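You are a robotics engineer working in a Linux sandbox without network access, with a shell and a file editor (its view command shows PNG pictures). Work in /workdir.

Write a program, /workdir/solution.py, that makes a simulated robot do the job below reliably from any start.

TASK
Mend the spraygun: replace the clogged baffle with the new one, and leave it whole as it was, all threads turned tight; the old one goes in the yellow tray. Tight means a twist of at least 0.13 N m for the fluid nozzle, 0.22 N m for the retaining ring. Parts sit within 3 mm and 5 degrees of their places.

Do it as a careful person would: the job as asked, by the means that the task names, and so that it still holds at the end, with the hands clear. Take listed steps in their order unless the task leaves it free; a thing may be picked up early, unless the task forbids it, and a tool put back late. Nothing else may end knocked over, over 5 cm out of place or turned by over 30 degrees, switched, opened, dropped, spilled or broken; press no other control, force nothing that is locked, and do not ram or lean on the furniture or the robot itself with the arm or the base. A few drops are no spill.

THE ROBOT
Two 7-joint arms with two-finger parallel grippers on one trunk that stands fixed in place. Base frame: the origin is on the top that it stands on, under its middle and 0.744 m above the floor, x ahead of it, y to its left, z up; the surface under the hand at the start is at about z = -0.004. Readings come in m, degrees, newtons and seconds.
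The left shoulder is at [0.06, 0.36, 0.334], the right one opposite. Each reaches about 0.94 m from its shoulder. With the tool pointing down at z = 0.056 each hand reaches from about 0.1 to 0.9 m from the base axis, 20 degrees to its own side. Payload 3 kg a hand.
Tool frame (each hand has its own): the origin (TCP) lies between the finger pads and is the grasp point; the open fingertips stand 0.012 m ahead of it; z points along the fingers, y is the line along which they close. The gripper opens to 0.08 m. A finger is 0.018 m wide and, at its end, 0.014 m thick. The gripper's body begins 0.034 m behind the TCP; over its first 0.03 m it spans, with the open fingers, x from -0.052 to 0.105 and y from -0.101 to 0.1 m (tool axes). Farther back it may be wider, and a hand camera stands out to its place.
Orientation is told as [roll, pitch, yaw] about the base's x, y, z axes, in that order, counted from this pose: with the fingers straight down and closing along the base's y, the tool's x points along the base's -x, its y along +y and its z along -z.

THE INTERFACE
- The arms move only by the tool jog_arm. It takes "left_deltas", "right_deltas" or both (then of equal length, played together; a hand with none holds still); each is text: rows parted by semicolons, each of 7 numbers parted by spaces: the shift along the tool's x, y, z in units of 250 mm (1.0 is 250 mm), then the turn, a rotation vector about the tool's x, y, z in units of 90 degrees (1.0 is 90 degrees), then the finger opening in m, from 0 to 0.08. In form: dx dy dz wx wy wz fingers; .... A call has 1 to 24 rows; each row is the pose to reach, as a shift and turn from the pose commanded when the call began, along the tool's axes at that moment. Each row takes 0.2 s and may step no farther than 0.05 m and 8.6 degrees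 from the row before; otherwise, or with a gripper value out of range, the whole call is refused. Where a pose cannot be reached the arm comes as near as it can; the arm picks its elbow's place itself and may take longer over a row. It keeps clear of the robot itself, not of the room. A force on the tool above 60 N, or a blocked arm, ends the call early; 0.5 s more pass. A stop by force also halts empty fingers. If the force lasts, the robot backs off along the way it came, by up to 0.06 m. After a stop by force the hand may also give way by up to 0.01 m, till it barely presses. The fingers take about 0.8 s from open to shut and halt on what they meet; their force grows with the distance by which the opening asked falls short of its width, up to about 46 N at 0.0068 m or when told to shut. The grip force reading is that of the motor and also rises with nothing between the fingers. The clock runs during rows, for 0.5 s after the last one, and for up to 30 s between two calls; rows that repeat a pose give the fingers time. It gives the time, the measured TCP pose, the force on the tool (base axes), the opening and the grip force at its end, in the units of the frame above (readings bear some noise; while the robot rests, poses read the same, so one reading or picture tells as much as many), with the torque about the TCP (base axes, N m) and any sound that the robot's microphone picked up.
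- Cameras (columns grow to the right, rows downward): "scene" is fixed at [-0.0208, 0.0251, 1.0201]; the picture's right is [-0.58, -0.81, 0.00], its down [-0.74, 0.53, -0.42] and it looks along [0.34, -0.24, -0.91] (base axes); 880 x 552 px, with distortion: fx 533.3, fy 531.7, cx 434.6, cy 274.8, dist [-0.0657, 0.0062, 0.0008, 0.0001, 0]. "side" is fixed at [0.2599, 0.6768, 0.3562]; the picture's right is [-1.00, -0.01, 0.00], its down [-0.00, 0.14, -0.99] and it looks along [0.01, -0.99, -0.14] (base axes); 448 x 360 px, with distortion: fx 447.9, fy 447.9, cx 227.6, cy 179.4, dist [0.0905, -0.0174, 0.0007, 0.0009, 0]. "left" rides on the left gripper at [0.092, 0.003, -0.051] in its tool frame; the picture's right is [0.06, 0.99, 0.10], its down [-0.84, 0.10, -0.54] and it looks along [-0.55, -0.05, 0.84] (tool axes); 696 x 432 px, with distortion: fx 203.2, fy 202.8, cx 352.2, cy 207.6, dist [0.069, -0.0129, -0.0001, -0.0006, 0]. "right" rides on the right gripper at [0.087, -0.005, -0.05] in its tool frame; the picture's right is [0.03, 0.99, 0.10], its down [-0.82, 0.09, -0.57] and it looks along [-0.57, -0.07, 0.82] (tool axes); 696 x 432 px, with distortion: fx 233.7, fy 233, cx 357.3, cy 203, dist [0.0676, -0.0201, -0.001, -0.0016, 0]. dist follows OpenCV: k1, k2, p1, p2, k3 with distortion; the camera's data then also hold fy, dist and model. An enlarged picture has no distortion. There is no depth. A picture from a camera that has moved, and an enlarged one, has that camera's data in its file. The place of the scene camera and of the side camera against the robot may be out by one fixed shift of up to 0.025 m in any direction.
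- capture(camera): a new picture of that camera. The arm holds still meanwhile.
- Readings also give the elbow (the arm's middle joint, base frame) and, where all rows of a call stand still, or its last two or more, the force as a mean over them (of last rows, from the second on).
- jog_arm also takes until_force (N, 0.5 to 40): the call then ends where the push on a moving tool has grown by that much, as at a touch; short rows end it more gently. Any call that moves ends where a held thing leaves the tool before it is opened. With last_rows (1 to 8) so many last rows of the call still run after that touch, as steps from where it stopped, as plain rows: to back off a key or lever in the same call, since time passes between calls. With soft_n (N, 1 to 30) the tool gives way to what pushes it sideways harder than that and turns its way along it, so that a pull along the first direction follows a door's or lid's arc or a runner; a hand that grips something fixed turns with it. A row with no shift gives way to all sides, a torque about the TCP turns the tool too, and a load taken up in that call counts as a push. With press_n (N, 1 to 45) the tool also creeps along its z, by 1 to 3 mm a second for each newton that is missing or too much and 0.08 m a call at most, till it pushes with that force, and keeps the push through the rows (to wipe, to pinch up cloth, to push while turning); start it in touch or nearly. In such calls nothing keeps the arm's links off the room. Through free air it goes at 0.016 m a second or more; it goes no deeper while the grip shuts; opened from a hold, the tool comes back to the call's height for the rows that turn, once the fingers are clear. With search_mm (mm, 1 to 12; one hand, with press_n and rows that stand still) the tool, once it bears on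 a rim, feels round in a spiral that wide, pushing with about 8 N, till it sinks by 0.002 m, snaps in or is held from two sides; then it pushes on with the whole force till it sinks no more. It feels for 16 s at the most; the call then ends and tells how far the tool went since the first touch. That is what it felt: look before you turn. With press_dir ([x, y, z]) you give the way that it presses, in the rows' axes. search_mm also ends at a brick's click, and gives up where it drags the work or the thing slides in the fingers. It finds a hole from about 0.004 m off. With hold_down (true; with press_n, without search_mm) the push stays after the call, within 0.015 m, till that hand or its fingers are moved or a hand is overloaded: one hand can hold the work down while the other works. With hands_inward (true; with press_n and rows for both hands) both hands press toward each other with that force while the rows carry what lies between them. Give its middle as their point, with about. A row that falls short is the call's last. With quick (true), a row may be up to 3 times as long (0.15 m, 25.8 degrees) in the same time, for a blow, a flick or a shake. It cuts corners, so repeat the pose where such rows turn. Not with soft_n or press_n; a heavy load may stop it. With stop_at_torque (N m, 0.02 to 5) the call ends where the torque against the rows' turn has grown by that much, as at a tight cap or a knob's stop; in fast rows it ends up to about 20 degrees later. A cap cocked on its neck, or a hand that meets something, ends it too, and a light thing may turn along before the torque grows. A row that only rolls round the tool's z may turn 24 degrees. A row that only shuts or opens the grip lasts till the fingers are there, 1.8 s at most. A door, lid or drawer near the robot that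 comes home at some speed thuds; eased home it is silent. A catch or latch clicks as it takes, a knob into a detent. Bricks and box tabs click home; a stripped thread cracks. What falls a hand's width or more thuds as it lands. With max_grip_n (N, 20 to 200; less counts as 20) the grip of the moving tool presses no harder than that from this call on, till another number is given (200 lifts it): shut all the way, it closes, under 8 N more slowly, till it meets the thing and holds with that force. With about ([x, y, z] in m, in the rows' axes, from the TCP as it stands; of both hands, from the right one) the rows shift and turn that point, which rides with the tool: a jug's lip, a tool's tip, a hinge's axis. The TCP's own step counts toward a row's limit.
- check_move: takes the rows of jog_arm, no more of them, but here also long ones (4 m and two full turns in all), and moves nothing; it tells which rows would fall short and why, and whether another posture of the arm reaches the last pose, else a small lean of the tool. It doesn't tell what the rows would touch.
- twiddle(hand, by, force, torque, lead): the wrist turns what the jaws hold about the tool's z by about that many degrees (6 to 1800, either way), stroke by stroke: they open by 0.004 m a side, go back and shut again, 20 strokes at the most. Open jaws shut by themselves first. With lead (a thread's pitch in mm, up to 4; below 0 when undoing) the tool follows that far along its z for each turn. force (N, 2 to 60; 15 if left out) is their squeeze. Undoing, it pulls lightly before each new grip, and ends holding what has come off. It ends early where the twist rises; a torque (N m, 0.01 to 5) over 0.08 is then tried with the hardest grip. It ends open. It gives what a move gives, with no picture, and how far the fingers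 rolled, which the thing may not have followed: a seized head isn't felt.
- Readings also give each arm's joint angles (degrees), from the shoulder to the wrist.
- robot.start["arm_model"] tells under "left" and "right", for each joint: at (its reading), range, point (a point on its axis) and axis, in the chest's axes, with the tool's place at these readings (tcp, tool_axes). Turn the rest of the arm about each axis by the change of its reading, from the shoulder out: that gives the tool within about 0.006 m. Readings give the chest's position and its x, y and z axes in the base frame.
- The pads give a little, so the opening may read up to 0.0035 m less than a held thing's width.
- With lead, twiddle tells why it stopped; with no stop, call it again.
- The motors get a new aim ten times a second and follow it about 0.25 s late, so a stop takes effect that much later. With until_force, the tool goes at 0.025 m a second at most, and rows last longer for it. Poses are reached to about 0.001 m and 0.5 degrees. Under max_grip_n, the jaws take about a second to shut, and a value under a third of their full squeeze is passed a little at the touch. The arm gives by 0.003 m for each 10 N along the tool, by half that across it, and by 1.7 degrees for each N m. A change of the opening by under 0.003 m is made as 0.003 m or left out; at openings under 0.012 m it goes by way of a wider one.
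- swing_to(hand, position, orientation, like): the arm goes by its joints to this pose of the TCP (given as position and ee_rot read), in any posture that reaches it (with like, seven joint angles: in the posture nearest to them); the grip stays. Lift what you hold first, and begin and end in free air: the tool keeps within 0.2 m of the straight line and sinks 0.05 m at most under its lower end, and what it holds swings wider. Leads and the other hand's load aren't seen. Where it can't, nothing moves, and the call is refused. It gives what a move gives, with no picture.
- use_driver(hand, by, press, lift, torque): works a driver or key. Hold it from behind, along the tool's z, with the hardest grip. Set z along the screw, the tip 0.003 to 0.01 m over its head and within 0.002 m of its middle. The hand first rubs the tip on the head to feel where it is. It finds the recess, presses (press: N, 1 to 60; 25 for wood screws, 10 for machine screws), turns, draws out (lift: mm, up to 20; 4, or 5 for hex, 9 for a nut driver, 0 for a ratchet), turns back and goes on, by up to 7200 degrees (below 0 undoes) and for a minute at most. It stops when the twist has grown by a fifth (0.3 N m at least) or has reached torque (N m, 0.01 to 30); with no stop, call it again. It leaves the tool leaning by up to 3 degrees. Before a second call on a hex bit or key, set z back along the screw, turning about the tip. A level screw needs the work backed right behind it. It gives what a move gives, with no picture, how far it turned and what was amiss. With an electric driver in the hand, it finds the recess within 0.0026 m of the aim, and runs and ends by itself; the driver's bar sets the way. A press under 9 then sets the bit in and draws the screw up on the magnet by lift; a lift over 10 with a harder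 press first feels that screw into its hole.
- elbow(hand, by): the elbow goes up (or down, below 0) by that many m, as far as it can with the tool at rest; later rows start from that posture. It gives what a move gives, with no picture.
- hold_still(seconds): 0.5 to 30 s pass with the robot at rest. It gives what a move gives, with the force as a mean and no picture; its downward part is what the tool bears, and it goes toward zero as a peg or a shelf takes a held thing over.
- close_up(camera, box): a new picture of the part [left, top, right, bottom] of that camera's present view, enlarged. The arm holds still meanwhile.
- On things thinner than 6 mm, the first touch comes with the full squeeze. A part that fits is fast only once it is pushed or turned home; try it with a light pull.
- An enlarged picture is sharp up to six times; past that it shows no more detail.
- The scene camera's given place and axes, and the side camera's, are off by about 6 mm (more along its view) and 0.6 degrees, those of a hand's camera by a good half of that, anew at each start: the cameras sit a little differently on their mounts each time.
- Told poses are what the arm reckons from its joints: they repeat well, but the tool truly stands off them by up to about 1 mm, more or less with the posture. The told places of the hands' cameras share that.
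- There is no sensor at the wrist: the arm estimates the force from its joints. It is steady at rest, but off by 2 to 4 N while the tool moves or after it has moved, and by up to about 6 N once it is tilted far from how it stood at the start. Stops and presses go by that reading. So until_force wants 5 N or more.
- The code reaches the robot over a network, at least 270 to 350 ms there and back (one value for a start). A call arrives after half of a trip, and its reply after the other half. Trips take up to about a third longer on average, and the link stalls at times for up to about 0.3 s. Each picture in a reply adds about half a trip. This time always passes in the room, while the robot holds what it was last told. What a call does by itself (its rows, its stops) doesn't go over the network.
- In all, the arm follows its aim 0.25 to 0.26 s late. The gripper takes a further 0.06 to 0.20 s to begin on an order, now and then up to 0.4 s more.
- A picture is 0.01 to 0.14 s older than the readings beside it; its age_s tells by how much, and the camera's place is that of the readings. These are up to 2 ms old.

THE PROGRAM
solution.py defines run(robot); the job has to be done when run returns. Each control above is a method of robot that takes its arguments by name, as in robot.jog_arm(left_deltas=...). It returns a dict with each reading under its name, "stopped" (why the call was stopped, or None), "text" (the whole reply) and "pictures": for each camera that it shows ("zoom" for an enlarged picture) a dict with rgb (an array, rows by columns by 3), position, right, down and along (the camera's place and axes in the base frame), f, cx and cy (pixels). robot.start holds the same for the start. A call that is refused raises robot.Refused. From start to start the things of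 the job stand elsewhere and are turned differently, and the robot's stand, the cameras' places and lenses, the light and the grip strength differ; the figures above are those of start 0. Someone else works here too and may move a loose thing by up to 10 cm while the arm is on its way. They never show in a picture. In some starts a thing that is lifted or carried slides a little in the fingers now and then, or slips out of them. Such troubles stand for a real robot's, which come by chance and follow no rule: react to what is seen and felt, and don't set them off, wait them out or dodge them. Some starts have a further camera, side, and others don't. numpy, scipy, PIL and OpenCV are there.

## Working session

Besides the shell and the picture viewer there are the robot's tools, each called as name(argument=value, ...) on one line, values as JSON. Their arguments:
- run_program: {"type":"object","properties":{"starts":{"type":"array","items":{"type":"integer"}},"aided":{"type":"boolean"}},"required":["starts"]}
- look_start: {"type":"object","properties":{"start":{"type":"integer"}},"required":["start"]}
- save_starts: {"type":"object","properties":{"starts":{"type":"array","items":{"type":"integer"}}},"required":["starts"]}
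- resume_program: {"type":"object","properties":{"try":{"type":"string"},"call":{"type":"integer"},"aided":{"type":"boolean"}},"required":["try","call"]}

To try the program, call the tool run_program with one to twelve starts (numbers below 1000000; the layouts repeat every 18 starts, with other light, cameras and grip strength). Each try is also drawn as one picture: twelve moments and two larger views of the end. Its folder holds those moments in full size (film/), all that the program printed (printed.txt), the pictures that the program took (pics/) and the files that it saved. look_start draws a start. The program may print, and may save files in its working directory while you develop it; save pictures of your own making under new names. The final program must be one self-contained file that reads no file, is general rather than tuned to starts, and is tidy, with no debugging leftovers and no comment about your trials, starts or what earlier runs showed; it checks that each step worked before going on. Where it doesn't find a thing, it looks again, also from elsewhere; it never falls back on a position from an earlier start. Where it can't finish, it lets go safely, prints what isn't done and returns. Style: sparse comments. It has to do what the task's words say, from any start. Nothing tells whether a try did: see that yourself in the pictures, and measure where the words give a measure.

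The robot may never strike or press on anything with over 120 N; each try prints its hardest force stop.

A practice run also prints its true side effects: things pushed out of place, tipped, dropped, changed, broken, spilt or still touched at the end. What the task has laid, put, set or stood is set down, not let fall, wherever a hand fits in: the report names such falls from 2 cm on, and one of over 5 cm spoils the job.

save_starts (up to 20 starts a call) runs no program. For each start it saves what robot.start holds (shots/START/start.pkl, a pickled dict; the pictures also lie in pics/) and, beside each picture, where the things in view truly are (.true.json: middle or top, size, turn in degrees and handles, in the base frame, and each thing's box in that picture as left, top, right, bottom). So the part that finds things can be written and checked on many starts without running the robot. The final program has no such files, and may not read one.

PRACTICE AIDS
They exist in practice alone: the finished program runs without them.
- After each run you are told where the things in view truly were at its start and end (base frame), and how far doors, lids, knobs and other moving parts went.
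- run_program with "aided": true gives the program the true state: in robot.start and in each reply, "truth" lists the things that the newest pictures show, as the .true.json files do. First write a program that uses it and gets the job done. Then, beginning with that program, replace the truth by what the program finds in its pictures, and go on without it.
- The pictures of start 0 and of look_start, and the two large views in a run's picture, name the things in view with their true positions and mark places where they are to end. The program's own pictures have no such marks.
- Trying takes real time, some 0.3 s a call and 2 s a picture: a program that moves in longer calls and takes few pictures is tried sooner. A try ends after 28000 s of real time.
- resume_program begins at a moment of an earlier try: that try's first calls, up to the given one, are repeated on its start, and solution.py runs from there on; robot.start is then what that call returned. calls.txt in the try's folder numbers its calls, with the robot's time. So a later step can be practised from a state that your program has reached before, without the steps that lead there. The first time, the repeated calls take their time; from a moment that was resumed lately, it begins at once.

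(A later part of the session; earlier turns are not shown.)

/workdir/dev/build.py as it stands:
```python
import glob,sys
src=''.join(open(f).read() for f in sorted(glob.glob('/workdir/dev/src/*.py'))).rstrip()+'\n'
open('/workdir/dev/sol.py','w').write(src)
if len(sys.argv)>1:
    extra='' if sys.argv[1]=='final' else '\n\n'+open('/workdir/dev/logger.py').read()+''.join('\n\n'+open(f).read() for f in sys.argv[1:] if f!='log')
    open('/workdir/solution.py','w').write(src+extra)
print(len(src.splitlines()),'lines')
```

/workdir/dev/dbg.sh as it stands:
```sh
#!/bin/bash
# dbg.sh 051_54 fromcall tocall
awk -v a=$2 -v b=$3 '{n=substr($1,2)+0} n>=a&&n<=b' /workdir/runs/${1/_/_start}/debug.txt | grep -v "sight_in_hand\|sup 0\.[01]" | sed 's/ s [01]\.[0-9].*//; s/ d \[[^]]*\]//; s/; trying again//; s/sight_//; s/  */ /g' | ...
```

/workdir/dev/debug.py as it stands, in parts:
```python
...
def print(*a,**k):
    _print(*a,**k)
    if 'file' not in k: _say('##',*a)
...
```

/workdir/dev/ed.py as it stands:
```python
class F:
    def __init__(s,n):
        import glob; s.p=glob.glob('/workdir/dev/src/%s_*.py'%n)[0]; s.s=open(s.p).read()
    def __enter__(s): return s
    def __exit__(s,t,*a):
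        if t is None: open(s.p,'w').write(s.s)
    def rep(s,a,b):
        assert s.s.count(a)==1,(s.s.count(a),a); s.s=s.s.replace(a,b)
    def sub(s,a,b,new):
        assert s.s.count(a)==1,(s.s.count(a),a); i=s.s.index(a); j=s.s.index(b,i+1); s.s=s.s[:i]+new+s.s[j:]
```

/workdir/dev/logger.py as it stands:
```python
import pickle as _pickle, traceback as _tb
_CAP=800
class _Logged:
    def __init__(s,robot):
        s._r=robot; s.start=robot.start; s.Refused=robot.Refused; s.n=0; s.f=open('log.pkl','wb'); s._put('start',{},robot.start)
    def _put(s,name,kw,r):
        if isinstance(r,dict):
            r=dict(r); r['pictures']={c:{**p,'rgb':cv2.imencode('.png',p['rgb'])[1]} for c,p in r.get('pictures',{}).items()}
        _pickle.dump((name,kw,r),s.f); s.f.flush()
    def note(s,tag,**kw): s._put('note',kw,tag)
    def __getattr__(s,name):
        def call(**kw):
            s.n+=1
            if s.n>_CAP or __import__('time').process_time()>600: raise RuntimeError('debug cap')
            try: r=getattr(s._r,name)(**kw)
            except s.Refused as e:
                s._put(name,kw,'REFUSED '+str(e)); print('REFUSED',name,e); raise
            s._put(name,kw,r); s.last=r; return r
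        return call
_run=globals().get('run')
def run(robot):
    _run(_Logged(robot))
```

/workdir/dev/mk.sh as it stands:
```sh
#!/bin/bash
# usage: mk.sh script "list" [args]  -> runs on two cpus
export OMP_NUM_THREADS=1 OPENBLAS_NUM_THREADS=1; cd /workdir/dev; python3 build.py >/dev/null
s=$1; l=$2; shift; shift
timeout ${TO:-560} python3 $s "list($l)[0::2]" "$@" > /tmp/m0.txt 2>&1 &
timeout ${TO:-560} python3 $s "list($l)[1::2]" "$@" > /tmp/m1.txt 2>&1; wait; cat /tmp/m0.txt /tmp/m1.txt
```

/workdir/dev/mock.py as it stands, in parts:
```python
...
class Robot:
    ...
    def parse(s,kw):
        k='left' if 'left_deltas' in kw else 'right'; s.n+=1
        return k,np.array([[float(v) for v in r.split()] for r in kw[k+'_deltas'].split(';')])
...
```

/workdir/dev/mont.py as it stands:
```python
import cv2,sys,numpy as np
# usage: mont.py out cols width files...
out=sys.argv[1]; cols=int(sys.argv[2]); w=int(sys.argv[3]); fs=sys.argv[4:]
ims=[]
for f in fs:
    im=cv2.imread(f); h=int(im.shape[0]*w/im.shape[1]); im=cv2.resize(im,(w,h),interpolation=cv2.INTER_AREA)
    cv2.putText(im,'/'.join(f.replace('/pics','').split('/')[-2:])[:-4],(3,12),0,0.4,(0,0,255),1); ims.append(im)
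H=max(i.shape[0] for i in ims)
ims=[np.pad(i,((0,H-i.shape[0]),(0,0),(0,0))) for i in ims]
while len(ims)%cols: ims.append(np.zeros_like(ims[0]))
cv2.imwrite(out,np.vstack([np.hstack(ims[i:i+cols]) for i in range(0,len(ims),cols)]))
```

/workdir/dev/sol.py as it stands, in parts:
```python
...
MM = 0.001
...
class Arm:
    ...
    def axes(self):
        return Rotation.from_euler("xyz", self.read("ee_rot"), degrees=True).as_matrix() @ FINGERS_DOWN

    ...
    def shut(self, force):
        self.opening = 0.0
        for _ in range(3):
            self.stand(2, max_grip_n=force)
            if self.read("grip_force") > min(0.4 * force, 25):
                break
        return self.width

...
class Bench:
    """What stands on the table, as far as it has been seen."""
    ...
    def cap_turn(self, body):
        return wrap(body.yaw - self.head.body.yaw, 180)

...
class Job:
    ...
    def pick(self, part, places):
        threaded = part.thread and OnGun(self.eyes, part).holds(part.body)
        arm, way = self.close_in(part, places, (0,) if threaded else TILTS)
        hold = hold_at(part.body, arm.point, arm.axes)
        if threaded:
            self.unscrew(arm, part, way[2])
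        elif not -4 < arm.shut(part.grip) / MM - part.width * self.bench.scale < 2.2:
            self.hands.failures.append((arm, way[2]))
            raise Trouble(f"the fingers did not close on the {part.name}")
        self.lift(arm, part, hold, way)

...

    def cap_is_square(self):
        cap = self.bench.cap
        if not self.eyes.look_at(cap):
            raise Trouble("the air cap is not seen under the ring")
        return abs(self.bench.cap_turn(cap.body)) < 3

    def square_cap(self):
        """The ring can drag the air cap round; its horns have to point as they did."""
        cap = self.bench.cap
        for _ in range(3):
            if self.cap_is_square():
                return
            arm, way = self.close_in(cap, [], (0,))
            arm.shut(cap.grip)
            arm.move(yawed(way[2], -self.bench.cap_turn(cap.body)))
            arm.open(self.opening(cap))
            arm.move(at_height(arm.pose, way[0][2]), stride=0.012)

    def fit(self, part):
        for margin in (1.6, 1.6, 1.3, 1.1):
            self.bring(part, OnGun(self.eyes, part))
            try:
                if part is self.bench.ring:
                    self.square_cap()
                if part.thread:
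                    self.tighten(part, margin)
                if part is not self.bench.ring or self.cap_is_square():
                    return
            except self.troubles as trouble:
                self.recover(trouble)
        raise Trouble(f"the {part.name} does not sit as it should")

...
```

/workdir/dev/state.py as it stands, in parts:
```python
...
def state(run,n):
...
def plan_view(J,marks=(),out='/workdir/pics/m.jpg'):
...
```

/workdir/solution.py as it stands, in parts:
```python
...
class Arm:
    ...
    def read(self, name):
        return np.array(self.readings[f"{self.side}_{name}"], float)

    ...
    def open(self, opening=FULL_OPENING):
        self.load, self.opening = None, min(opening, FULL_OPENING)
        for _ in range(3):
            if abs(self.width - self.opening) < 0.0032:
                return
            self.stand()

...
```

run_program(starts=[88,89,90,91,92,93,94,97,98,99,100,101], aided=true)

```text
start 88: the program ran to its end; ended at 1270 s after 463 calls; force stops 0; side effects: none; picture: runs/056_start88/film.png
truly, at the start (base frame, m): baffle middle [0.178, -0.064, 0.0], turned -133.0 degrees; air cap middle [0.283, -0.008, 0.166], turned -93.0 degrees; retaining ring middle [0.283, -0.008, 0.144], turned -93.0 degrees; yellow tray top [0.22, -0.302, -0.001], turned -125.0 degrees; leaflet middle [0.505, -0.289, 0.117], turned -90.0 degrees
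truly, at the end (base frame, m): baffle middle [0.282, -0.008, 0.144], turned 98.0 degrees; air cap middle [0.283, -0.008, 0.166], turned -92.0 degrees; retaining ring middle [0.283, -0.008, 0.144], turned -144.0 degrees; clogged baffle middle [0.234, -0.288, 0.004], turned -63.0 degrees; yellow tray top [0.22, -0.302, -0.001], turned -125.0 degrees
done: find the gun
done: find the new baffle
done: take the retaining ring off
done: take the air cap off
the fluid nozzle slipped out of the fingers; trying again
the fluid nozzle slipped out of the fingers; trying again
done: take the fluid nozzle out
done: put the clogged baffle in the tray
done: fit the new baffle
the fluid nozzle slipped out of the fingers; trying again
done: fit and tighten the fluid nozzle
the air cap has been moved; trying again
done: fit the air cap
done: fit and tighten the retaining ring
done: see that the clogged baffle is in the tray

start 89: the program ran to its end; ended at 1606 s after 525 calls; force stops 0; side effects: none; picture: runs/056_start89/film.png
truly, at the start (base frame, m): baffle middle [0.174, -0.092, -0.001], turned 37.0 degrees; air cap middle [0.245, -0.012, 0.161], turned -87.0 degrees; retaining ring middle [0.245, -0.012, 0.14], turned -87.0 degrees; yellow tray top [0.305, -0.28, -0.003], turned -103.0 degrees; leaflet middle [0.544, -0.104, 0.118], turned -99.0 degrees; yellow tray middle [0.305, -0.28, 0.005], turned -103.0 degrees
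truly, at the end (base frame, m): baffle middle [0.246, -0.011, 0.14], turned -104.0 degrees; air cap middle [0.246, -0.012, 0.161], turned -87.0 degrees; retaining ring middle [0.245, -0.012, 0.14], turned -57.0 degrees; clogged baffle middle [0.307, -0.277, 0.002], turned -57.0 degrees; yellow tray top [0.305, -0.281, -0.003], turned -103.0 degrees
done: find the gun
done: find the new baffle
done: take the retaining ring off
the air cap slipped out of the fingers; trying again
the fingers did not close on the air cap; trying again
the fingers did not close on the air cap; trying again
the fingers did not close on the air cap; trying again
the fingers did not close on the air cap; trying again
done: take the air cap off
done: take the fluid nozzle out
done: put the clogged baffle in the tray
the new baffle slipped out of the fingers; trying again
done: fit the new baffle
done: fit and tighten the fluid nozzle
the fingers did not close on the air cap; trying again
the fingers did not close on the air cap; trying again
the air cap slipped out of the fingers; trying again
done: fit the air cap
done: fit and tighten the retaining ring
done: see that the clogged baffle is in the tray

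start 90: the program ran to its end; ended at 1292 s after 452 calls; force stops 0; side effects: none; picture: runs/056_start90/film.png
truly, at the start (base frame, m): baffle middle [0.107, -0.232, 0.002], turned -63.0 degrees; air cap middle [0.299, 0.026, 0.159], turned -87.0 degrees; retaining ring middle [0.299, 0.026, 0.138], turned -87.0 degrees; yellow tray top [0.174, -0.162, 0.0], turned 98.0 degrees; leaflet middle [0.584, -0.147, 0.135], turned -100.0 degrees
truly, at the end (base frame, m): baffle middle [0.299, 0.026, 0.139], turned 159.0 degrees; air cap middle [0.3, 0.026, 0.159], turned -90.0 degrees; retaining ring middle [0.299, 0.026, 0.138], turned -95.0 degrees; clogged baffle middle [0.178, -0.162, 0.005], turned -102.0 degrees; yellow tray top [0.174, -0.162, 0.0], turned 98.0 degrees
done: find the gun
done: find the new baffle
done: take the retaining ring off
done: take the air cap off
the fluid nozzle slipped out of the fingers; trying again
done: take the fluid nozzle out
done: put the clogged baffle in the tray
the new baffle slipped out of the fingers; trying again
no good grip was found on the new baffle; trying again
the new baffle slipped out of the fingers; trying again
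done: fit the new baffle
done: fit and tighten the fluid nozzle
done: fit the air cap
done: fit and tighten the retaining ring
done: see that the clogged baffle is in the tray

start 91: the program ran to its end; ended at 1217 s after 439 calls; force stops 0; side effects: none; picture: runs/056_start91/film.png
truly, at the start (base frame, m): baffle middle [0.157, -0.158, 0.006], turned 72.0 degrees; air cap middle [0.116, 0.044, 0.18], turned -51.0 degrees; retaining ring middle [0.116, 0.044, 0.156], turned -51.0 degrees; yellow tray top [0.305, -0.237, 0.004], turned -52.0 degrees; leaflet middle [0.497, 0.028, 0.134], turned -65.0 degrees
truly, at the end (base frame, m): baffle middle [0.116, 0.044, 0.157], turned -46.0 degrees; air cap middle [0.116, 0.044, 0.18], turned -51.0 degrees; retaining ring middle [0.116, 0.044, 0.156], turned 152.0 degrees; clogged baffle middle [0.305, -0.235, 0.009], turned -52.0 degrees; yellow tray top [0.305, -0.238, 0.004], turned -52.0 degrees; cleaner tin middle [0.127, 0.592, 0.067], turned 3.0 degrees
done: find the gun
done: find the new baffle
done: take the retaining ring off
done: take the air cap off
done: take the fluid nozzle out
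done: put the clogged baffle in the tray
the new baffle slipped out of the fingers; trying again
the new baffle slipped out of the fingers; trying again
the new baffle slipped out of the fingers; trying again
done: fit the new baffle
done: fit and tighten the fluid nozzle
done: fit the air cap
done: fit and tighten the retaining ring
done: see that the clogged baffle is in the tray

start 92: the program ran to its end; ended at 1709 s after 624 calls; force stops 0; side effects: none; picture: runs/056_start92/film.png
truly, at the start (base frame, m): baffle middle [0.309, -0.017, -0.001], turned -147.0 degrees; air cap middle [0.266, -0.05, 0.157], turned -86.0 degrees; retaining ring middle [0.266, -0.05, 0.136], turned -86.0 degrees; yellow tray top [0.132, -0.123, -0.002], turned -18.0 degrees; leaflet middle [0.578, -0.272, 0.134], turned -75.0 degrees; cleaner tin middle [0.59, 0.315, 0.06], turned -50.0 degrees
truly, at the end (base frame, m): baffle middle [0.266, -0.049, 0.136], turned -86.0 degrees; air cap middle [0.266, -0.05, 0.157], turned -86.0 degrees; fluid nozzle middle [0.266, -0.05, 0.148], turned 59.0 degrees; retaining ring middle [0.266, -0.05, 0.136], turned -129.0 degrees; clogged baffle middle [0.131, -0.12, 0.003], turned -44.0 degrees; yellow tray top [0.132, -0.123, -0.002], turned -18.0 degrees
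done: find the gun
done: find the new baffle
done: take the retaining ring off
done: take the air cap off
the fluid nozzle slipped out of the fingers; trying again
the fluid nozzle slipped out of the fingers; trying again
done: take the fluid nozzle out
done: put the clogged baffle in the tray
done: fit the new baffle
the fluid nozzle slipped out of the fingers; trying again
no good grip was found on the fluid nozzle; trying again
done: fit and tighten the fluid nozzle
done: fit the air cap
done: fit and tighten the retaining ring
done: see that the clogged baffle is in the tray

start 93: the program ran to its end; ended at 834 s after 285 calls; force stops 0; side effects: none; picture: runs/056_start93/film.png
truly, at the start (base frame, m): baffle middle [0.077, -0.154, 0.003], turned 100.0 degrees; air cap middle [0.258, 0.016, 0.162], turned -92.0 degrees; retaining ring middle [0.258, 0.016, 0.141], turned -92.0 degrees; yellow tray top [0.257, -0.326, 0.002], turned -84.0 degrees; leaflet middle [0.534, -0.023, 0.121], turned -106.0 degrees
truly, at the end (base frame, m): baffle middle [0.257, 0.016, 0.141], turned -170.0 degrees; air cap middle [0.373, 0.068, 0.014], turned -13.0 degrees; fluid nozzle middle [0.27, 0.027, 0.009], turned 16.0 degrees; retaining ring middle [0.406, 0.276, 0.01], turned 133.0 degrees; clogged baffle middle [0.257, -0.329, 0.007], turned 43.0 degrees; yellow tray top [0.257, -0.326, 0.002], turned -84.0 degrees
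done: find the gun
done: find the new baffle
done: take the retaining ring off
done: take the air cap off
done: take the fluid nozzle out
done: put the clogged baffle in the tray
the new baffle slipped out of the fingers; trying again
done: fit the new baffle
the fluid nozzle slipped out of the fingers; trying again
the fluid nozzle slipped out of the fingers; trying again
no good grip was found on the fluid nozzle; trying again
no good grip was found on the fluid nozzle; trying again
no good grip was found on the fluid nozzle; trying again
no good grip was found on the fluid nozzle; trying again
no good grip was found on the fluid nozzle; trying again
no good grip was found on the fluid nozzle; trying again
no good grip was found on the fluid nozzle; trying again
stopped: the fluid nozzle could not be brought to its place
not done: fit and tighten the fluid nozzle; fit the air cap; fit and tighten the retaining ring; see that the clogged baffle is in the tray

start 94: the program ran to its end; ended at 1185 s after 421 calls; force stops 0; side effects: none; picture: runs/056_start94/film.png
truly, at the start (base frame, m): baffle middle [0.345, -0.158, -0.004], turned 55.0 degrees; air cap middle [0.192, -0.081, 0.163], turned -50.0 degrees; retaining ring middle [0.192, -0.081, 0.141], turned -50.0 degrees; yellow tray top [0.463, -0.295, -0.006], turned -40.0 degrees; leaflet middle [0.486, 0.066, 0.129], turned -44.0 degrees; yellow tray middle [0.463, -0.295, 0.002], turned -40.0 degrees
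truly, at the end (base frame, m): baffle middle [0.193, -0.081, 0.141], turned 108.0 degrees; air cap middle [0.192, -0.081, 0.163], turned -47.0 degrees; retaining ring middle [0.192, -0.081, 0.141], turned 172.0 degrees; clogged baffle middle [0.465, -0.298, -0.001], turned -95.0 degrees; yellow tray top [0.463, -0.295, -0.006], turned -40.0 degrees; cleaner tin middle [0.219, 0.492, 0.057], turned -43.0 degrees
done: find the gun
done: find the new baffle
done: take the retaining ring off
done: take the air cap off
done: take the fluid nozzle out
done: put the clogged baffle in the tray
done: fit the new baffle
done: fit and tighten the fluid nozzle
done: fit the air cap
the retaining ring slipped out of the fingers; trying again
done: fit and tighten the retaining ring
done: see that the clogged baffle is in the tray

start 97: the program ran to its end; ended at 1344 s after 482 calls; force stops 0; side effects: none; picture: runs/056_start97/film.png
truly, at the start (base frame, m): baffle middle [0.164, -0.258, 0.002], turned -6.0 degrees; air cap middle [0.249, -0.012, 0.176], turned -86.0 degrees; retaining ring middle [0.249, -0.012, 0.153], turned -86.0 degrees; yellow tray top [0.054, -0.161, 0.0], turned -164.0 degrees; leaflet middle [0.536, -0.016, 0.13], turned -76.0 degrees
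truly, at the end (base frame, m): baffle middle [0.249, -0.012, 0.153], turned -87.0 degrees; air cap middle [0.248, -0.012, 0.176], turned -85.0 degrees; fluid nozzle middle [0.249, -0.012, 0.165], turned -105.0 degrees; retaining ring middle [0.249, -0.012, 0.153], turned 109.0 degrees; clogged baffle middle [0.054, -0.162, 0.006], turned 125.0 degrees; yellow tray top [0.054, -0.161, 0.0], turned -164.0 degrees
done: find the gun
done: find the new baffle
done: take the retaining ring off
done: take the air cap off
done: take the fluid nozzle out
done: put the clogged baffle in the tray
the new baffle slipped out of the fingers; trying again
the new baffle slipped out of the fingers; trying again
done: fit the new baffle
the fluid nozzle slipped out of the fingers; trying again
done: fit and tighten the fluid nozzle
done: fit the air cap
done: fit and tighten the retaining ring
done: see that the clogged baffle is in the tray

start 98: the program ran to its end; ended at 1255 s after 444 calls; force stops 0; side effects: none; picture: runs/056_start98/film.png
truly, at the start (base frame, m): baffle middle [0.289, -0.394, -0.002], turned -169.0 degrees; air cap middle [0.291, -0.095, 0.17], turned -90.0 degrees; retaining ring middle [0.291, -0.095, 0.147], turned -90.0 degrees; yellow tray top [0.114, -0.161, -0.004], turned 5.0 degrees; leaflet middle [0.477, -0.216, 0.123], turned -84.0 degrees
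truly, at the end (base frame, m): baffle middle [0.291, -0.095, 0.147], turned -70.0 degrees; air cap middle [0.291, -0.095, 0.17], turned -90.0 degrees; retaining ring middle [0.291, -0.095, 0.147], turned -135.0 degrees; clogged baffle middle [0.109, -0.159, 0.002], turned 45.0 degrees; yellow tray top [0.114, -0.161, -0.004], turned 5.0 degrees
done: find the gun
done: find the new baffle
done: take the retaining ring off
done: take the air cap off
the fluid nozzle slipped out of the fingers; trying again
the fluid nozzle slipped out of the fingers; trying again
no good grip was found on the fluid nozzle; trying again
done: take the fluid nozzle out
done: put the clogged baffle in the tray
done: fit the new baffle
the fluid nozzle slipped out of the fingers; trying again
done: fit and tighten the fluid nozzle
done: fit the air cap
done: fit and tighten the retaining ring
done: see that the clogged baffle is in the tray

start 99: the program ran to its end; ended at 1216 s after 417 calls; force stops 0; side effects: none; picture: runs/056_start99/film.png
truly, at the start (base frame, m): baffle middle [0.133, -0.043, -0.005], turned -151.0 degrees; air cap middle [0.199, 0.091, 0.155], turned -91.0 degrees; retaining ring middle [0.199, 0.091, 0.134], turned -91.0 degrees; yellow tray top [0.077, -0.167, -0.006], turned 23.0 degrees; cleaner tin middle [0.541, 0.517, 0.055], turned -99.0 degrees; leaflet middle [0.393, -0.173, 0.117], turned -84.0 degrees
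truly, at the end (base frame, m): baffle middle [0.199, 0.09, 0.135], turned 78.0 degrees; air cap middle [0.199, 0.09, 0.155], turned -91.0 degrees; retaining ring middle [0.199, 0.091, 0.134], turned 24.0 degrees; clogged baffle middle [0.077, -0.167, -0.001], turned 118.0 degrees; yellow tray top [0.076, -0.167, -0.006], turned 23.0 degrees
done: find the gun
done: find the new baffle
the retaining ring slipped out of the fingers; trying again
done: take the retaining ring off
done: take the air cap off
done: take the fluid nozzle out
done: put the clogged baffle in the tray
done: fit the new baffle
done: fit and tighten the fluid nozzle
done: fit the air cap
done: fit and tighten the retaining ring
done: see that the clogged baffle is in the tray

start 100: the program crashed; ended at 3169 s after 1000 calls; force stops 0; side effects: gun nozzle on the floor; picture: runs/056_start100/film.png
truly, at the start (base frame, m): baffle middle [0.179, -0.077, -0.002], turned -51.0 degrees; air cap middle [0.078, -0.092, 0.16], turned 85.0 degrees; retaining ring middle [0.078, -0.092, 0.138], turned 85.0 degrees; yellow tray top [0.184, 0.132, -0.004], turned -58.0 degrees
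truly, at the end (base frame, m): baffle middle [0.078, -0.092, 0.139], turned -91.0 degrees; air cap middle [0.322, -0.12, 0.008], turned 70.0 degrees; retaining ring middle [0.259, -0.039, 0.005], turned 17.0 degrees; clogged baffle middle [0.179, 0.134, 0.002], turned 160.0 degrees; yellow tray top [0.18, 0.136, -0.004], turned -59.0 degrees
nozzle out
done: put the clogged baffle in the tray
the fingers did not close on the new baffle; trying again
the new baffle slipped out of the fingers; trying again
done: fit the new baffle
the fluid nozzle slipped out of the fingers; trying again
no good grip was found on the fluid nozzle; trying again
no good grip was found on the fluid nozzle; trying again
no good grip was found on the fluid nozzle; trying again
the fluid nozzle slipped out of the fingers; trying again
the fluid nozzle was not found; trying again
no good grip was found on the fluid nozzle; trying again
the fluid nozzle was not found; trying again
Traceback (most recent call last):
  File "solution.py", line 2491, in run
    _R[0]=_Logged(robot); _run(_R[0]); _say('cpu',_time.process_time())
                          ~~~~^^^^^^^
  File "solution.py", line 2414, in run
    steps[0][1]()
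    ~~~~~~~~~~~^^
  File "solution.py", line 2387, in <lambda>
    ("fit and tighten the fluid nozzle", lambda: self.fit(bench.nozzle)),
                                                 ~~~~~~~~^^^^^^^^^^^^^^
  File "solution.py", line 2350, in fit
    self.bring(part, OnGun(self.eyes, part))
    ~~~~~~~~~~^^^^^^^^^^^^^^^^^^^^^^^^^^^^^^
  File "solution.py", line 2261, in bring
    self.eyes.locate(part)
    ~~~~~~~~~~~~~~~~^^^^^^
  File "solution.py", line 1769, in locate
    for part.body in self.sightings(part, places)[:2] + likeliest:
                     ~~~~~~~~~~~~~~^^^^^^^^^^^^^^
  File "solution.py", line 1740, in sightings
    seen = self.sight_loose(self.cameras[i], part, point, 0.026)
  File "solution.py", line 1667, in sight_loose
    view, screens = camera.close_up(point, part.shape.radius * MM + 0.014 + within), self.screens(part)
                    ~~~~~~~~~~~~~~~^^^^^^^^^^^^^^^^^^^^^^^^^^^^^^^^^^^^^^^^^^^^^^^^
  File "solution.py", line 758, in close_up
    return self.corrected(View.of(self.robot.close_up(camera=self.name, box=box)["pictures"]["zoom"]))
                                  ~~~~~~~~~~~~~~~~~~~^^^^^^^^^^^^^^^^^^^^^^^^^^^
  File "solution.py", line 2435, in call
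    if s.n>_CAP or __import__('time').process_time()>600: raise RuntimeError('debug cap')
                                                          ^^^^^^^^^^^^^^^^^^^^^^^^^^^^^^^
RuntimeError: debug cap

start 101: the program ran to its end; ended at 1037 s after 391 calls; force stops 0; side effects: none; picture: runs/056_start101/film.png
truly, at the start (base frame, m): baffle middle [0.406, 0.048, -0.003], turned -52.0 degrees; air cap middle [0.378, -0.164, 0.172], turned 92.0 degrees; retaining ring middle [0.378, -0.164, 0.149], turned 92.0 degrees; yellow tray top [0.481, 0.145, -0.004], turned 170.0 degrees; yellow tray middle [0.481, 0.145, 0.004], turned 170.0 degrees
truly, at the end (base frame, m): baffle middle [0.378, -0.164, 0.149], turned 166.0 degrees; air cap middle [0.378, -0.164, 0.172], turned 92.0 degrees; retaining ring middle [0.378, -0.164, 0.149], turned -38.0 degrees; clogged baffle middle [0.482, 0.153, 0.001], turned 127.0 degrees; yellow tray top [0.481, 0.145, -0.004], turned 170.0 degrees
done: find the gun
done: find the new baffle
done: take the retaining ring off
done: take the air cap off
the fluid nozzle slipped out of the fingers; trying again
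done: take the fluid nozzle out
done: put the clogged baffle in the tray
done: fit the new baffle
done: fit and tighten the fluid nozzle
done: fit the air cap
the retaining ring slipped out of the fingers; trying again
done: fit and tighten the retaining ring
done: see that the clogged baffle is in the tray
```

```bash
cd /workdir/dev; ./dbg.sh 056_89 0 2000 | cut -c1-150 | grep -B3 "did not close" | grep -v "^--"; echo; for s in 90 94; do grep -h "measure_head" ../runs/056_start$s/debug.txt | cut -c1-90; ./dbg.sh 056_$s 0 2000 | grep -E "on_gun cap|reach_for air|done: fit" | tail -9 | cut -c1-120; done
```

```text
[132] reach_for air cap left 232 0.004 [ 260. 81.3 9.6 -204.4 51. ] [ 61.2 8.2 10.1 169.3 -130.8 50.2 -3.8] t 4.4
[133] loose cap sup 0.60 o [252. 84.5 8.2] lean 95.4 yaw 64.4
[139] shut left w 29.0 32.2 [259.6 80.8 9.9]
[139] ## the fingers did not close on the air cap
[153] reach_for air cap right 261 0.004 [259.5 80.6 9.8 155.1 48. ] [ 66.8 31. 16.8 124.5 -62.1 65.8 -24.6] t 3.9
[154] loose cap sup 0.62 o [252.2 84.1 8.5] lean 95.5 yaw 62.8
[159] shut right w 29.0 31.4 [259.7 80.4 10. ]
[159] ## the fingers did not close on the air cap
[165] reach_for air cap right 312 0.004 [259.6 80.5 9.6 155.2 51. ] [ 69.4 32.3 15.4 123.3 -62.1 68.4 -23.7]
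[166] loose cap sup 0.63 o [252.3 83.9 8.5] lean 95.2 yaw 63.1
[170] shut right w 29.0 31.8 [259.7 80.7 9.7]
[170] ## the fingers did not close on the air cap
[182] reach_for air cap left 367 0.004 [ 259.8 80.2 9.6 -205.3 51. ] [ 61.1 8.1 10.1 169.6 -131.9 50.6 -3.5] t 4.2
[183] loose cap sup 0.60 o [252.5 84.1 8.7] lean 95.4 yaw 62.2
[187] shut left w 29.0 32.0 [259.6 80.7 10.1]
[187] ## the fingers did not close on the air cap
[372] reach_for air cap left 389 0.004 [ 260.7 80.4 9.8 -206.3 48. ] [ 43.1 6.8 23.8 169.3 -135.4 46.3 -6.6] t 9.0
[373] loose cap sup 0.61 o [252.5 84.1 8.7] lean 95.4 yaw 61.9
[380] shut left w 29.0 32.2 [259.1 80.4 9.8]
[380] ## the fingers did not close on the air cap
[392] reach_for air cap right 498 0.004 [259.7 80.3 9.8 154.1 48. ] [ 59.6 32.7 24.2 123.8 -64.5 69.1 -22.9] t 2.7
[393] loose cap sup 0.64 o [252.3 83.6 8.7] lean 95.5 yaw 62.0
[400] shut right w 29.0 31.8 [260.1 79.7 10.8]
[400] ## the fingers did not close on the air cap

[33] measure_head left 2 (array([299.1,  25.8, 135.4]), np.float64(93.2), np.float64(1.005
[49] measure_head right 2 (array([299.1,  25.8, 134.5]), np.float64(92.8), np.float64(1.01
[108] on_gun cap sup 0.64 o [298.9 25.7 145.4] lean 0.1 yaw 93.0
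[294] ## done: fit the new baffle
[366] ## done: fit and tighten the fluid nozzle
[372] reach_for air cap left 4 0.0 [416. 76.9 14.5 -30. 0. ] [ 81.7 19. -38.3 144.3 30.2 23.5 -13.1] t 1.0
[390] on_gun cap sup 0.73 o [299.1 25.6 145.2] lean 0.1 yaw -86.2
[390] ## done: fit the air cap
[415] on_gun cap sup 0.61 o [299.6 25.7 145.6] lean 0.3 yaw -89.9
[445] on_gun cap sup 0.64 o [299.5 25.9 145.9] lean 0.7 yaw -89.5
[445] ## done: fit and tighten the retaining ring
[33] measure_head left 2 (array([192.5, -80.6, 137.4]), np.float64(130.6), np.float64(1.07
[49] measure_head right 2 (array([192.6, -80.7, 137.3]), np.float64(129.6), np.float64(1.0
[110] on_gun cap sup 0.69 o [192.2 -80.5 147.9] lean 0.1 yaw -49.8
[212] ## done: fit the new baffle
[282] ## done: fit and tighten the fluid nozzle
[288] reach_for air cap right 5 0.0 [341.6 -43.6 8.8 75. 10. ] [ 41.5 14.9 7.4 143.6 -12.5 31.3 -15.1]
[309] on_gun cap sup 0.71 o [192.5 -80.9 147.9] lean 0.2 yaw 130.3
[309] ## done: fit the air cap
[385] on_gun cap sup 0.58 o [192.4 -81. 148.1] lean 0.1 yaw 132.8
[414] on_gun cap sup 0.68 o [192.3 -80.5 148.4] lean 0.9 yaw 133.0
[414] ## done: fit and tighten the retaining ring
```

```bash
cd /workdir/dev; ./dbg.sh 056_100 0 2000 | cut -c1-150 | grep -E "##|INJECT|fetch|drag|reach_for|carry" | tail -28
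```

```text
[204] reach_for fluid nozzle right 8 0.0 [180.5 -76.8 19.1 180. -10. ] [ 56.9 -1.5 9.7 167.5 28.1 20.2 -140. ] t 1.1
[213] carry InRest 6 [182.9 129.2 22.9 150. -10. ]
[228] reach_for new baffle right 17 0.0 [180. -76.5 8.6 150. -18. ] [ 42.9 1.7 22.3 166.1 59.4 20.4 -142.5] t 1.3
[234] ## the fingers did not close on the new baffle
[247] reach_for new baffle right 6 0.0 [212.5 -14.8 7.7 150. 10. ] [ 78.9 8.2 -11.9 157.1 -27. 18. -56.7] t 1.3
[260] carry OnGun 24 [ 77.9 -92.2 150.2 90. 9.2]
[262] INJECTED DROP [ 77.8 -89.1 214.3]
[263] ## the new baffle slipped out of the fingers
[269] reach_for new baffle right 32 0.0 [ 77.4 -91.3 149.4 105. 10. ] [ 86.3 -35.1 2.2 168.9 -2.3 55.9 -15.4] t 1.1
[281] carry OnGun 27 [ 78. -91.4 150.2 105. 9.3]
[289] ## done: fit the new baffle
[296] reach_for fluid nozzle right 5 0.0 [182.3 131.8 23.1 105. 10. ] [ 86.8 22.2 -9.1 128. -1.7 38.8 -25.6] t 1.5
[308] INJECTED DROP [180.9 139.6 209.4]
[309] ## the fluid nozzle slipped out of the fingers
[344] fetch fluid nozzle t 1.7
[351] ## no good grip was found on the fluid nozzle
[352] fetch fluid nozzle t 1.9
[359] ## no good grip was found on the fluid nozzle
[382] carry OnItsSide 120 [360.3 -23.5 7.3 90. 0. ] t 3.9
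[388] fetch fluid nozzle t 4.4
[388] ## no good grip was found on the fluid nozzle
[393] reach_for fluid nozzle right 127 0.0 [370.3 -24.4 9.1 -2.5 48. ] [ 10.7 40.6 24.8 110.2 12.3 72.2 30.2] t 3.3
[402] INJECTED DROP [329.3 -42.6 224.4]
[403] ## the fluid nozzle slipped out of the fingers
[572] ## the fluid nozzle was not found
[708] fetch fluid nozzle t 3.8
[708] ## no good grip was found on the fluid nozzle
[883] ## the fluid nozzle was not found
```

```bash
cd /workdir/dev; python3 - <<'E'
from ed import F
with F('g') as f:
    f.rep('''        elif not -4 < arm.shut(part.grip) / MM - part.width * self.bench.scale < 2.2:
''','''        elif not part.width - 4 < arm.shut(part.grip) / MM / self.bench.scale < 2 * part.shape.radius + 1.5:
''')
    f.rep("def cap_is_square(self):","def cap_is_square(self, within):")
    f.rep("return abs(self.bench.cap_turn(cap.body)) < 3\n","return abs(self.bench.cap_turn(cap.body)) < within\n")
    f.rep("            if self.cap_is_square():\n","            if self.cap_is_square(2):\n")
    f.rep("or self.cap_is_square():","or self.cap_is_square(3.5):")
E
python3 build.py; python3 -c "
from sol import *
for p in Bench().parts: print(p.name,p.width,2*p.shape.radius)"
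cat > /tmp/t1.py <<'E'
import sys; sys.path.insert(0,'/workdir/dev')
from state import *
from sol import *
J=state('056_93',278); b=J.bench; p=b.nozzle
print(p.body.middle,p.body.axes[:,2],(p.body.middle-b.gun.origin)@b.gun.axes)
plan_view(J,[p.body.middle])
E
python3 /tmp/t1.py; python3 mont.py ../pics/m2.jpg 2 600 ../pics/m.jpg $(ls ../runs/056_start93/pics/*_left.png | tail -1)
```

```text
2419 lines
retaining ring 38.5 38.7
air cap 24.4 27.6
fluid nozzle 16.8 18.54
clogged baffle 24.7 24.7
new baffle 24.7 24.7
[0.26968433 0.02634885 0.00989102] [-0.40341756 -0.60640683 -0.68521896] [-0.01093876  0.01144889 -0.12810314]
```

View /workdir/pics/m2.jpg

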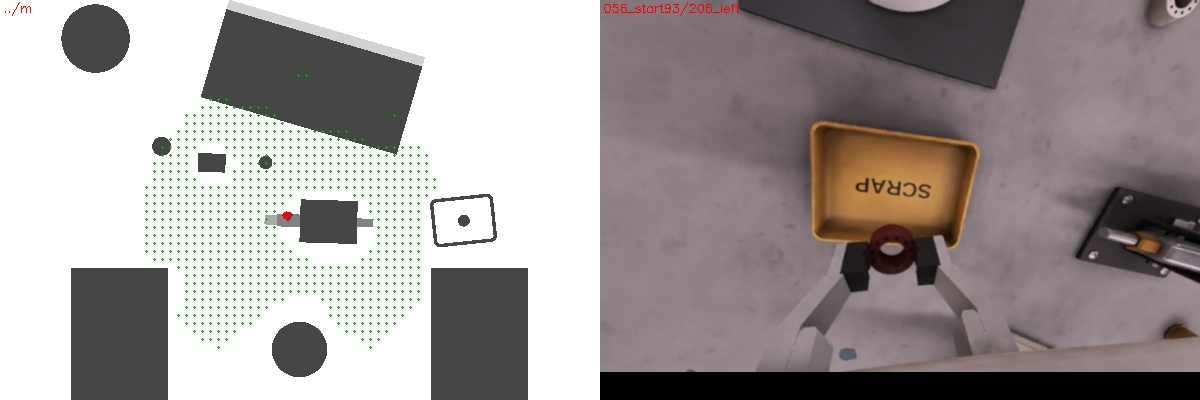

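```bash
cd /workdir/dev; ./mk.sh mock.py "range(18)" | grep -v LIMIT | cut -c1-6 | tr '\n' ';'; echo; python3 build.py final; awk 'length>120' ../solution.py; head -22 ../solution.py; python3 - <<'E'
import ast,re,collections
s=open('/workdir/solution.py').read(); t=ast.parse(s)
c=collections.Counter(re.findall(r'[A-Za-z_]\w*',s))
names=[n.name for n in ast.walk(t) if isinstance(n,(ast.FunctionDef,ast.ClassDef))]+[n.id for n in ast.walk(t) if isinstance(n,ast.Name) and isinstance(n.ctx,ast.Store)]+[a.asname or a.name for n in ast.walk(t) if isinstance(n,(ast.Import,ast.ImportFrom)) for a in n.names]
print('unused',[n for n in set(names) if c[n]==1])
E
grep -nE "pickle|debug|truth|trial|start [0-9]" ../solution.py; rm -rf src_v12; cp -r src src_v12
```

```text
0 OK c;2 OK c;4 OK c;6 OK c;8 OK c;10 OK ;12 OK ;14 OK ;16 OK ;1 OK c;3 OK c;5 OK c;7 OK c;9 OK c;11 OK ;13 OK ;15 OK ;17 OK ;
2419 lines
"""Mend the spray gun: strip its head, swap the baffle, and build the head up again.

A hand pose is (x, y, z, yaw, tilt): the jaws always close level, and tilt leans the hand about them.
"""
from collections import namedtuple
from functools import lru_cache
from itertools import islice

import cv2
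import numpy as np
from scipy import ndimage
from scipy.spatial import ConvexHull, KDTree
from scipy.spatial.transform import Rotation

MM = 0.001
X_AXIS, Y_AXIS, UP = np.eye(3)
FINGERS_DOWN = np.diag([-1.0, 1.0, -1.0])


class Trouble(Exception):
    """A step did not work."""

unused []
```

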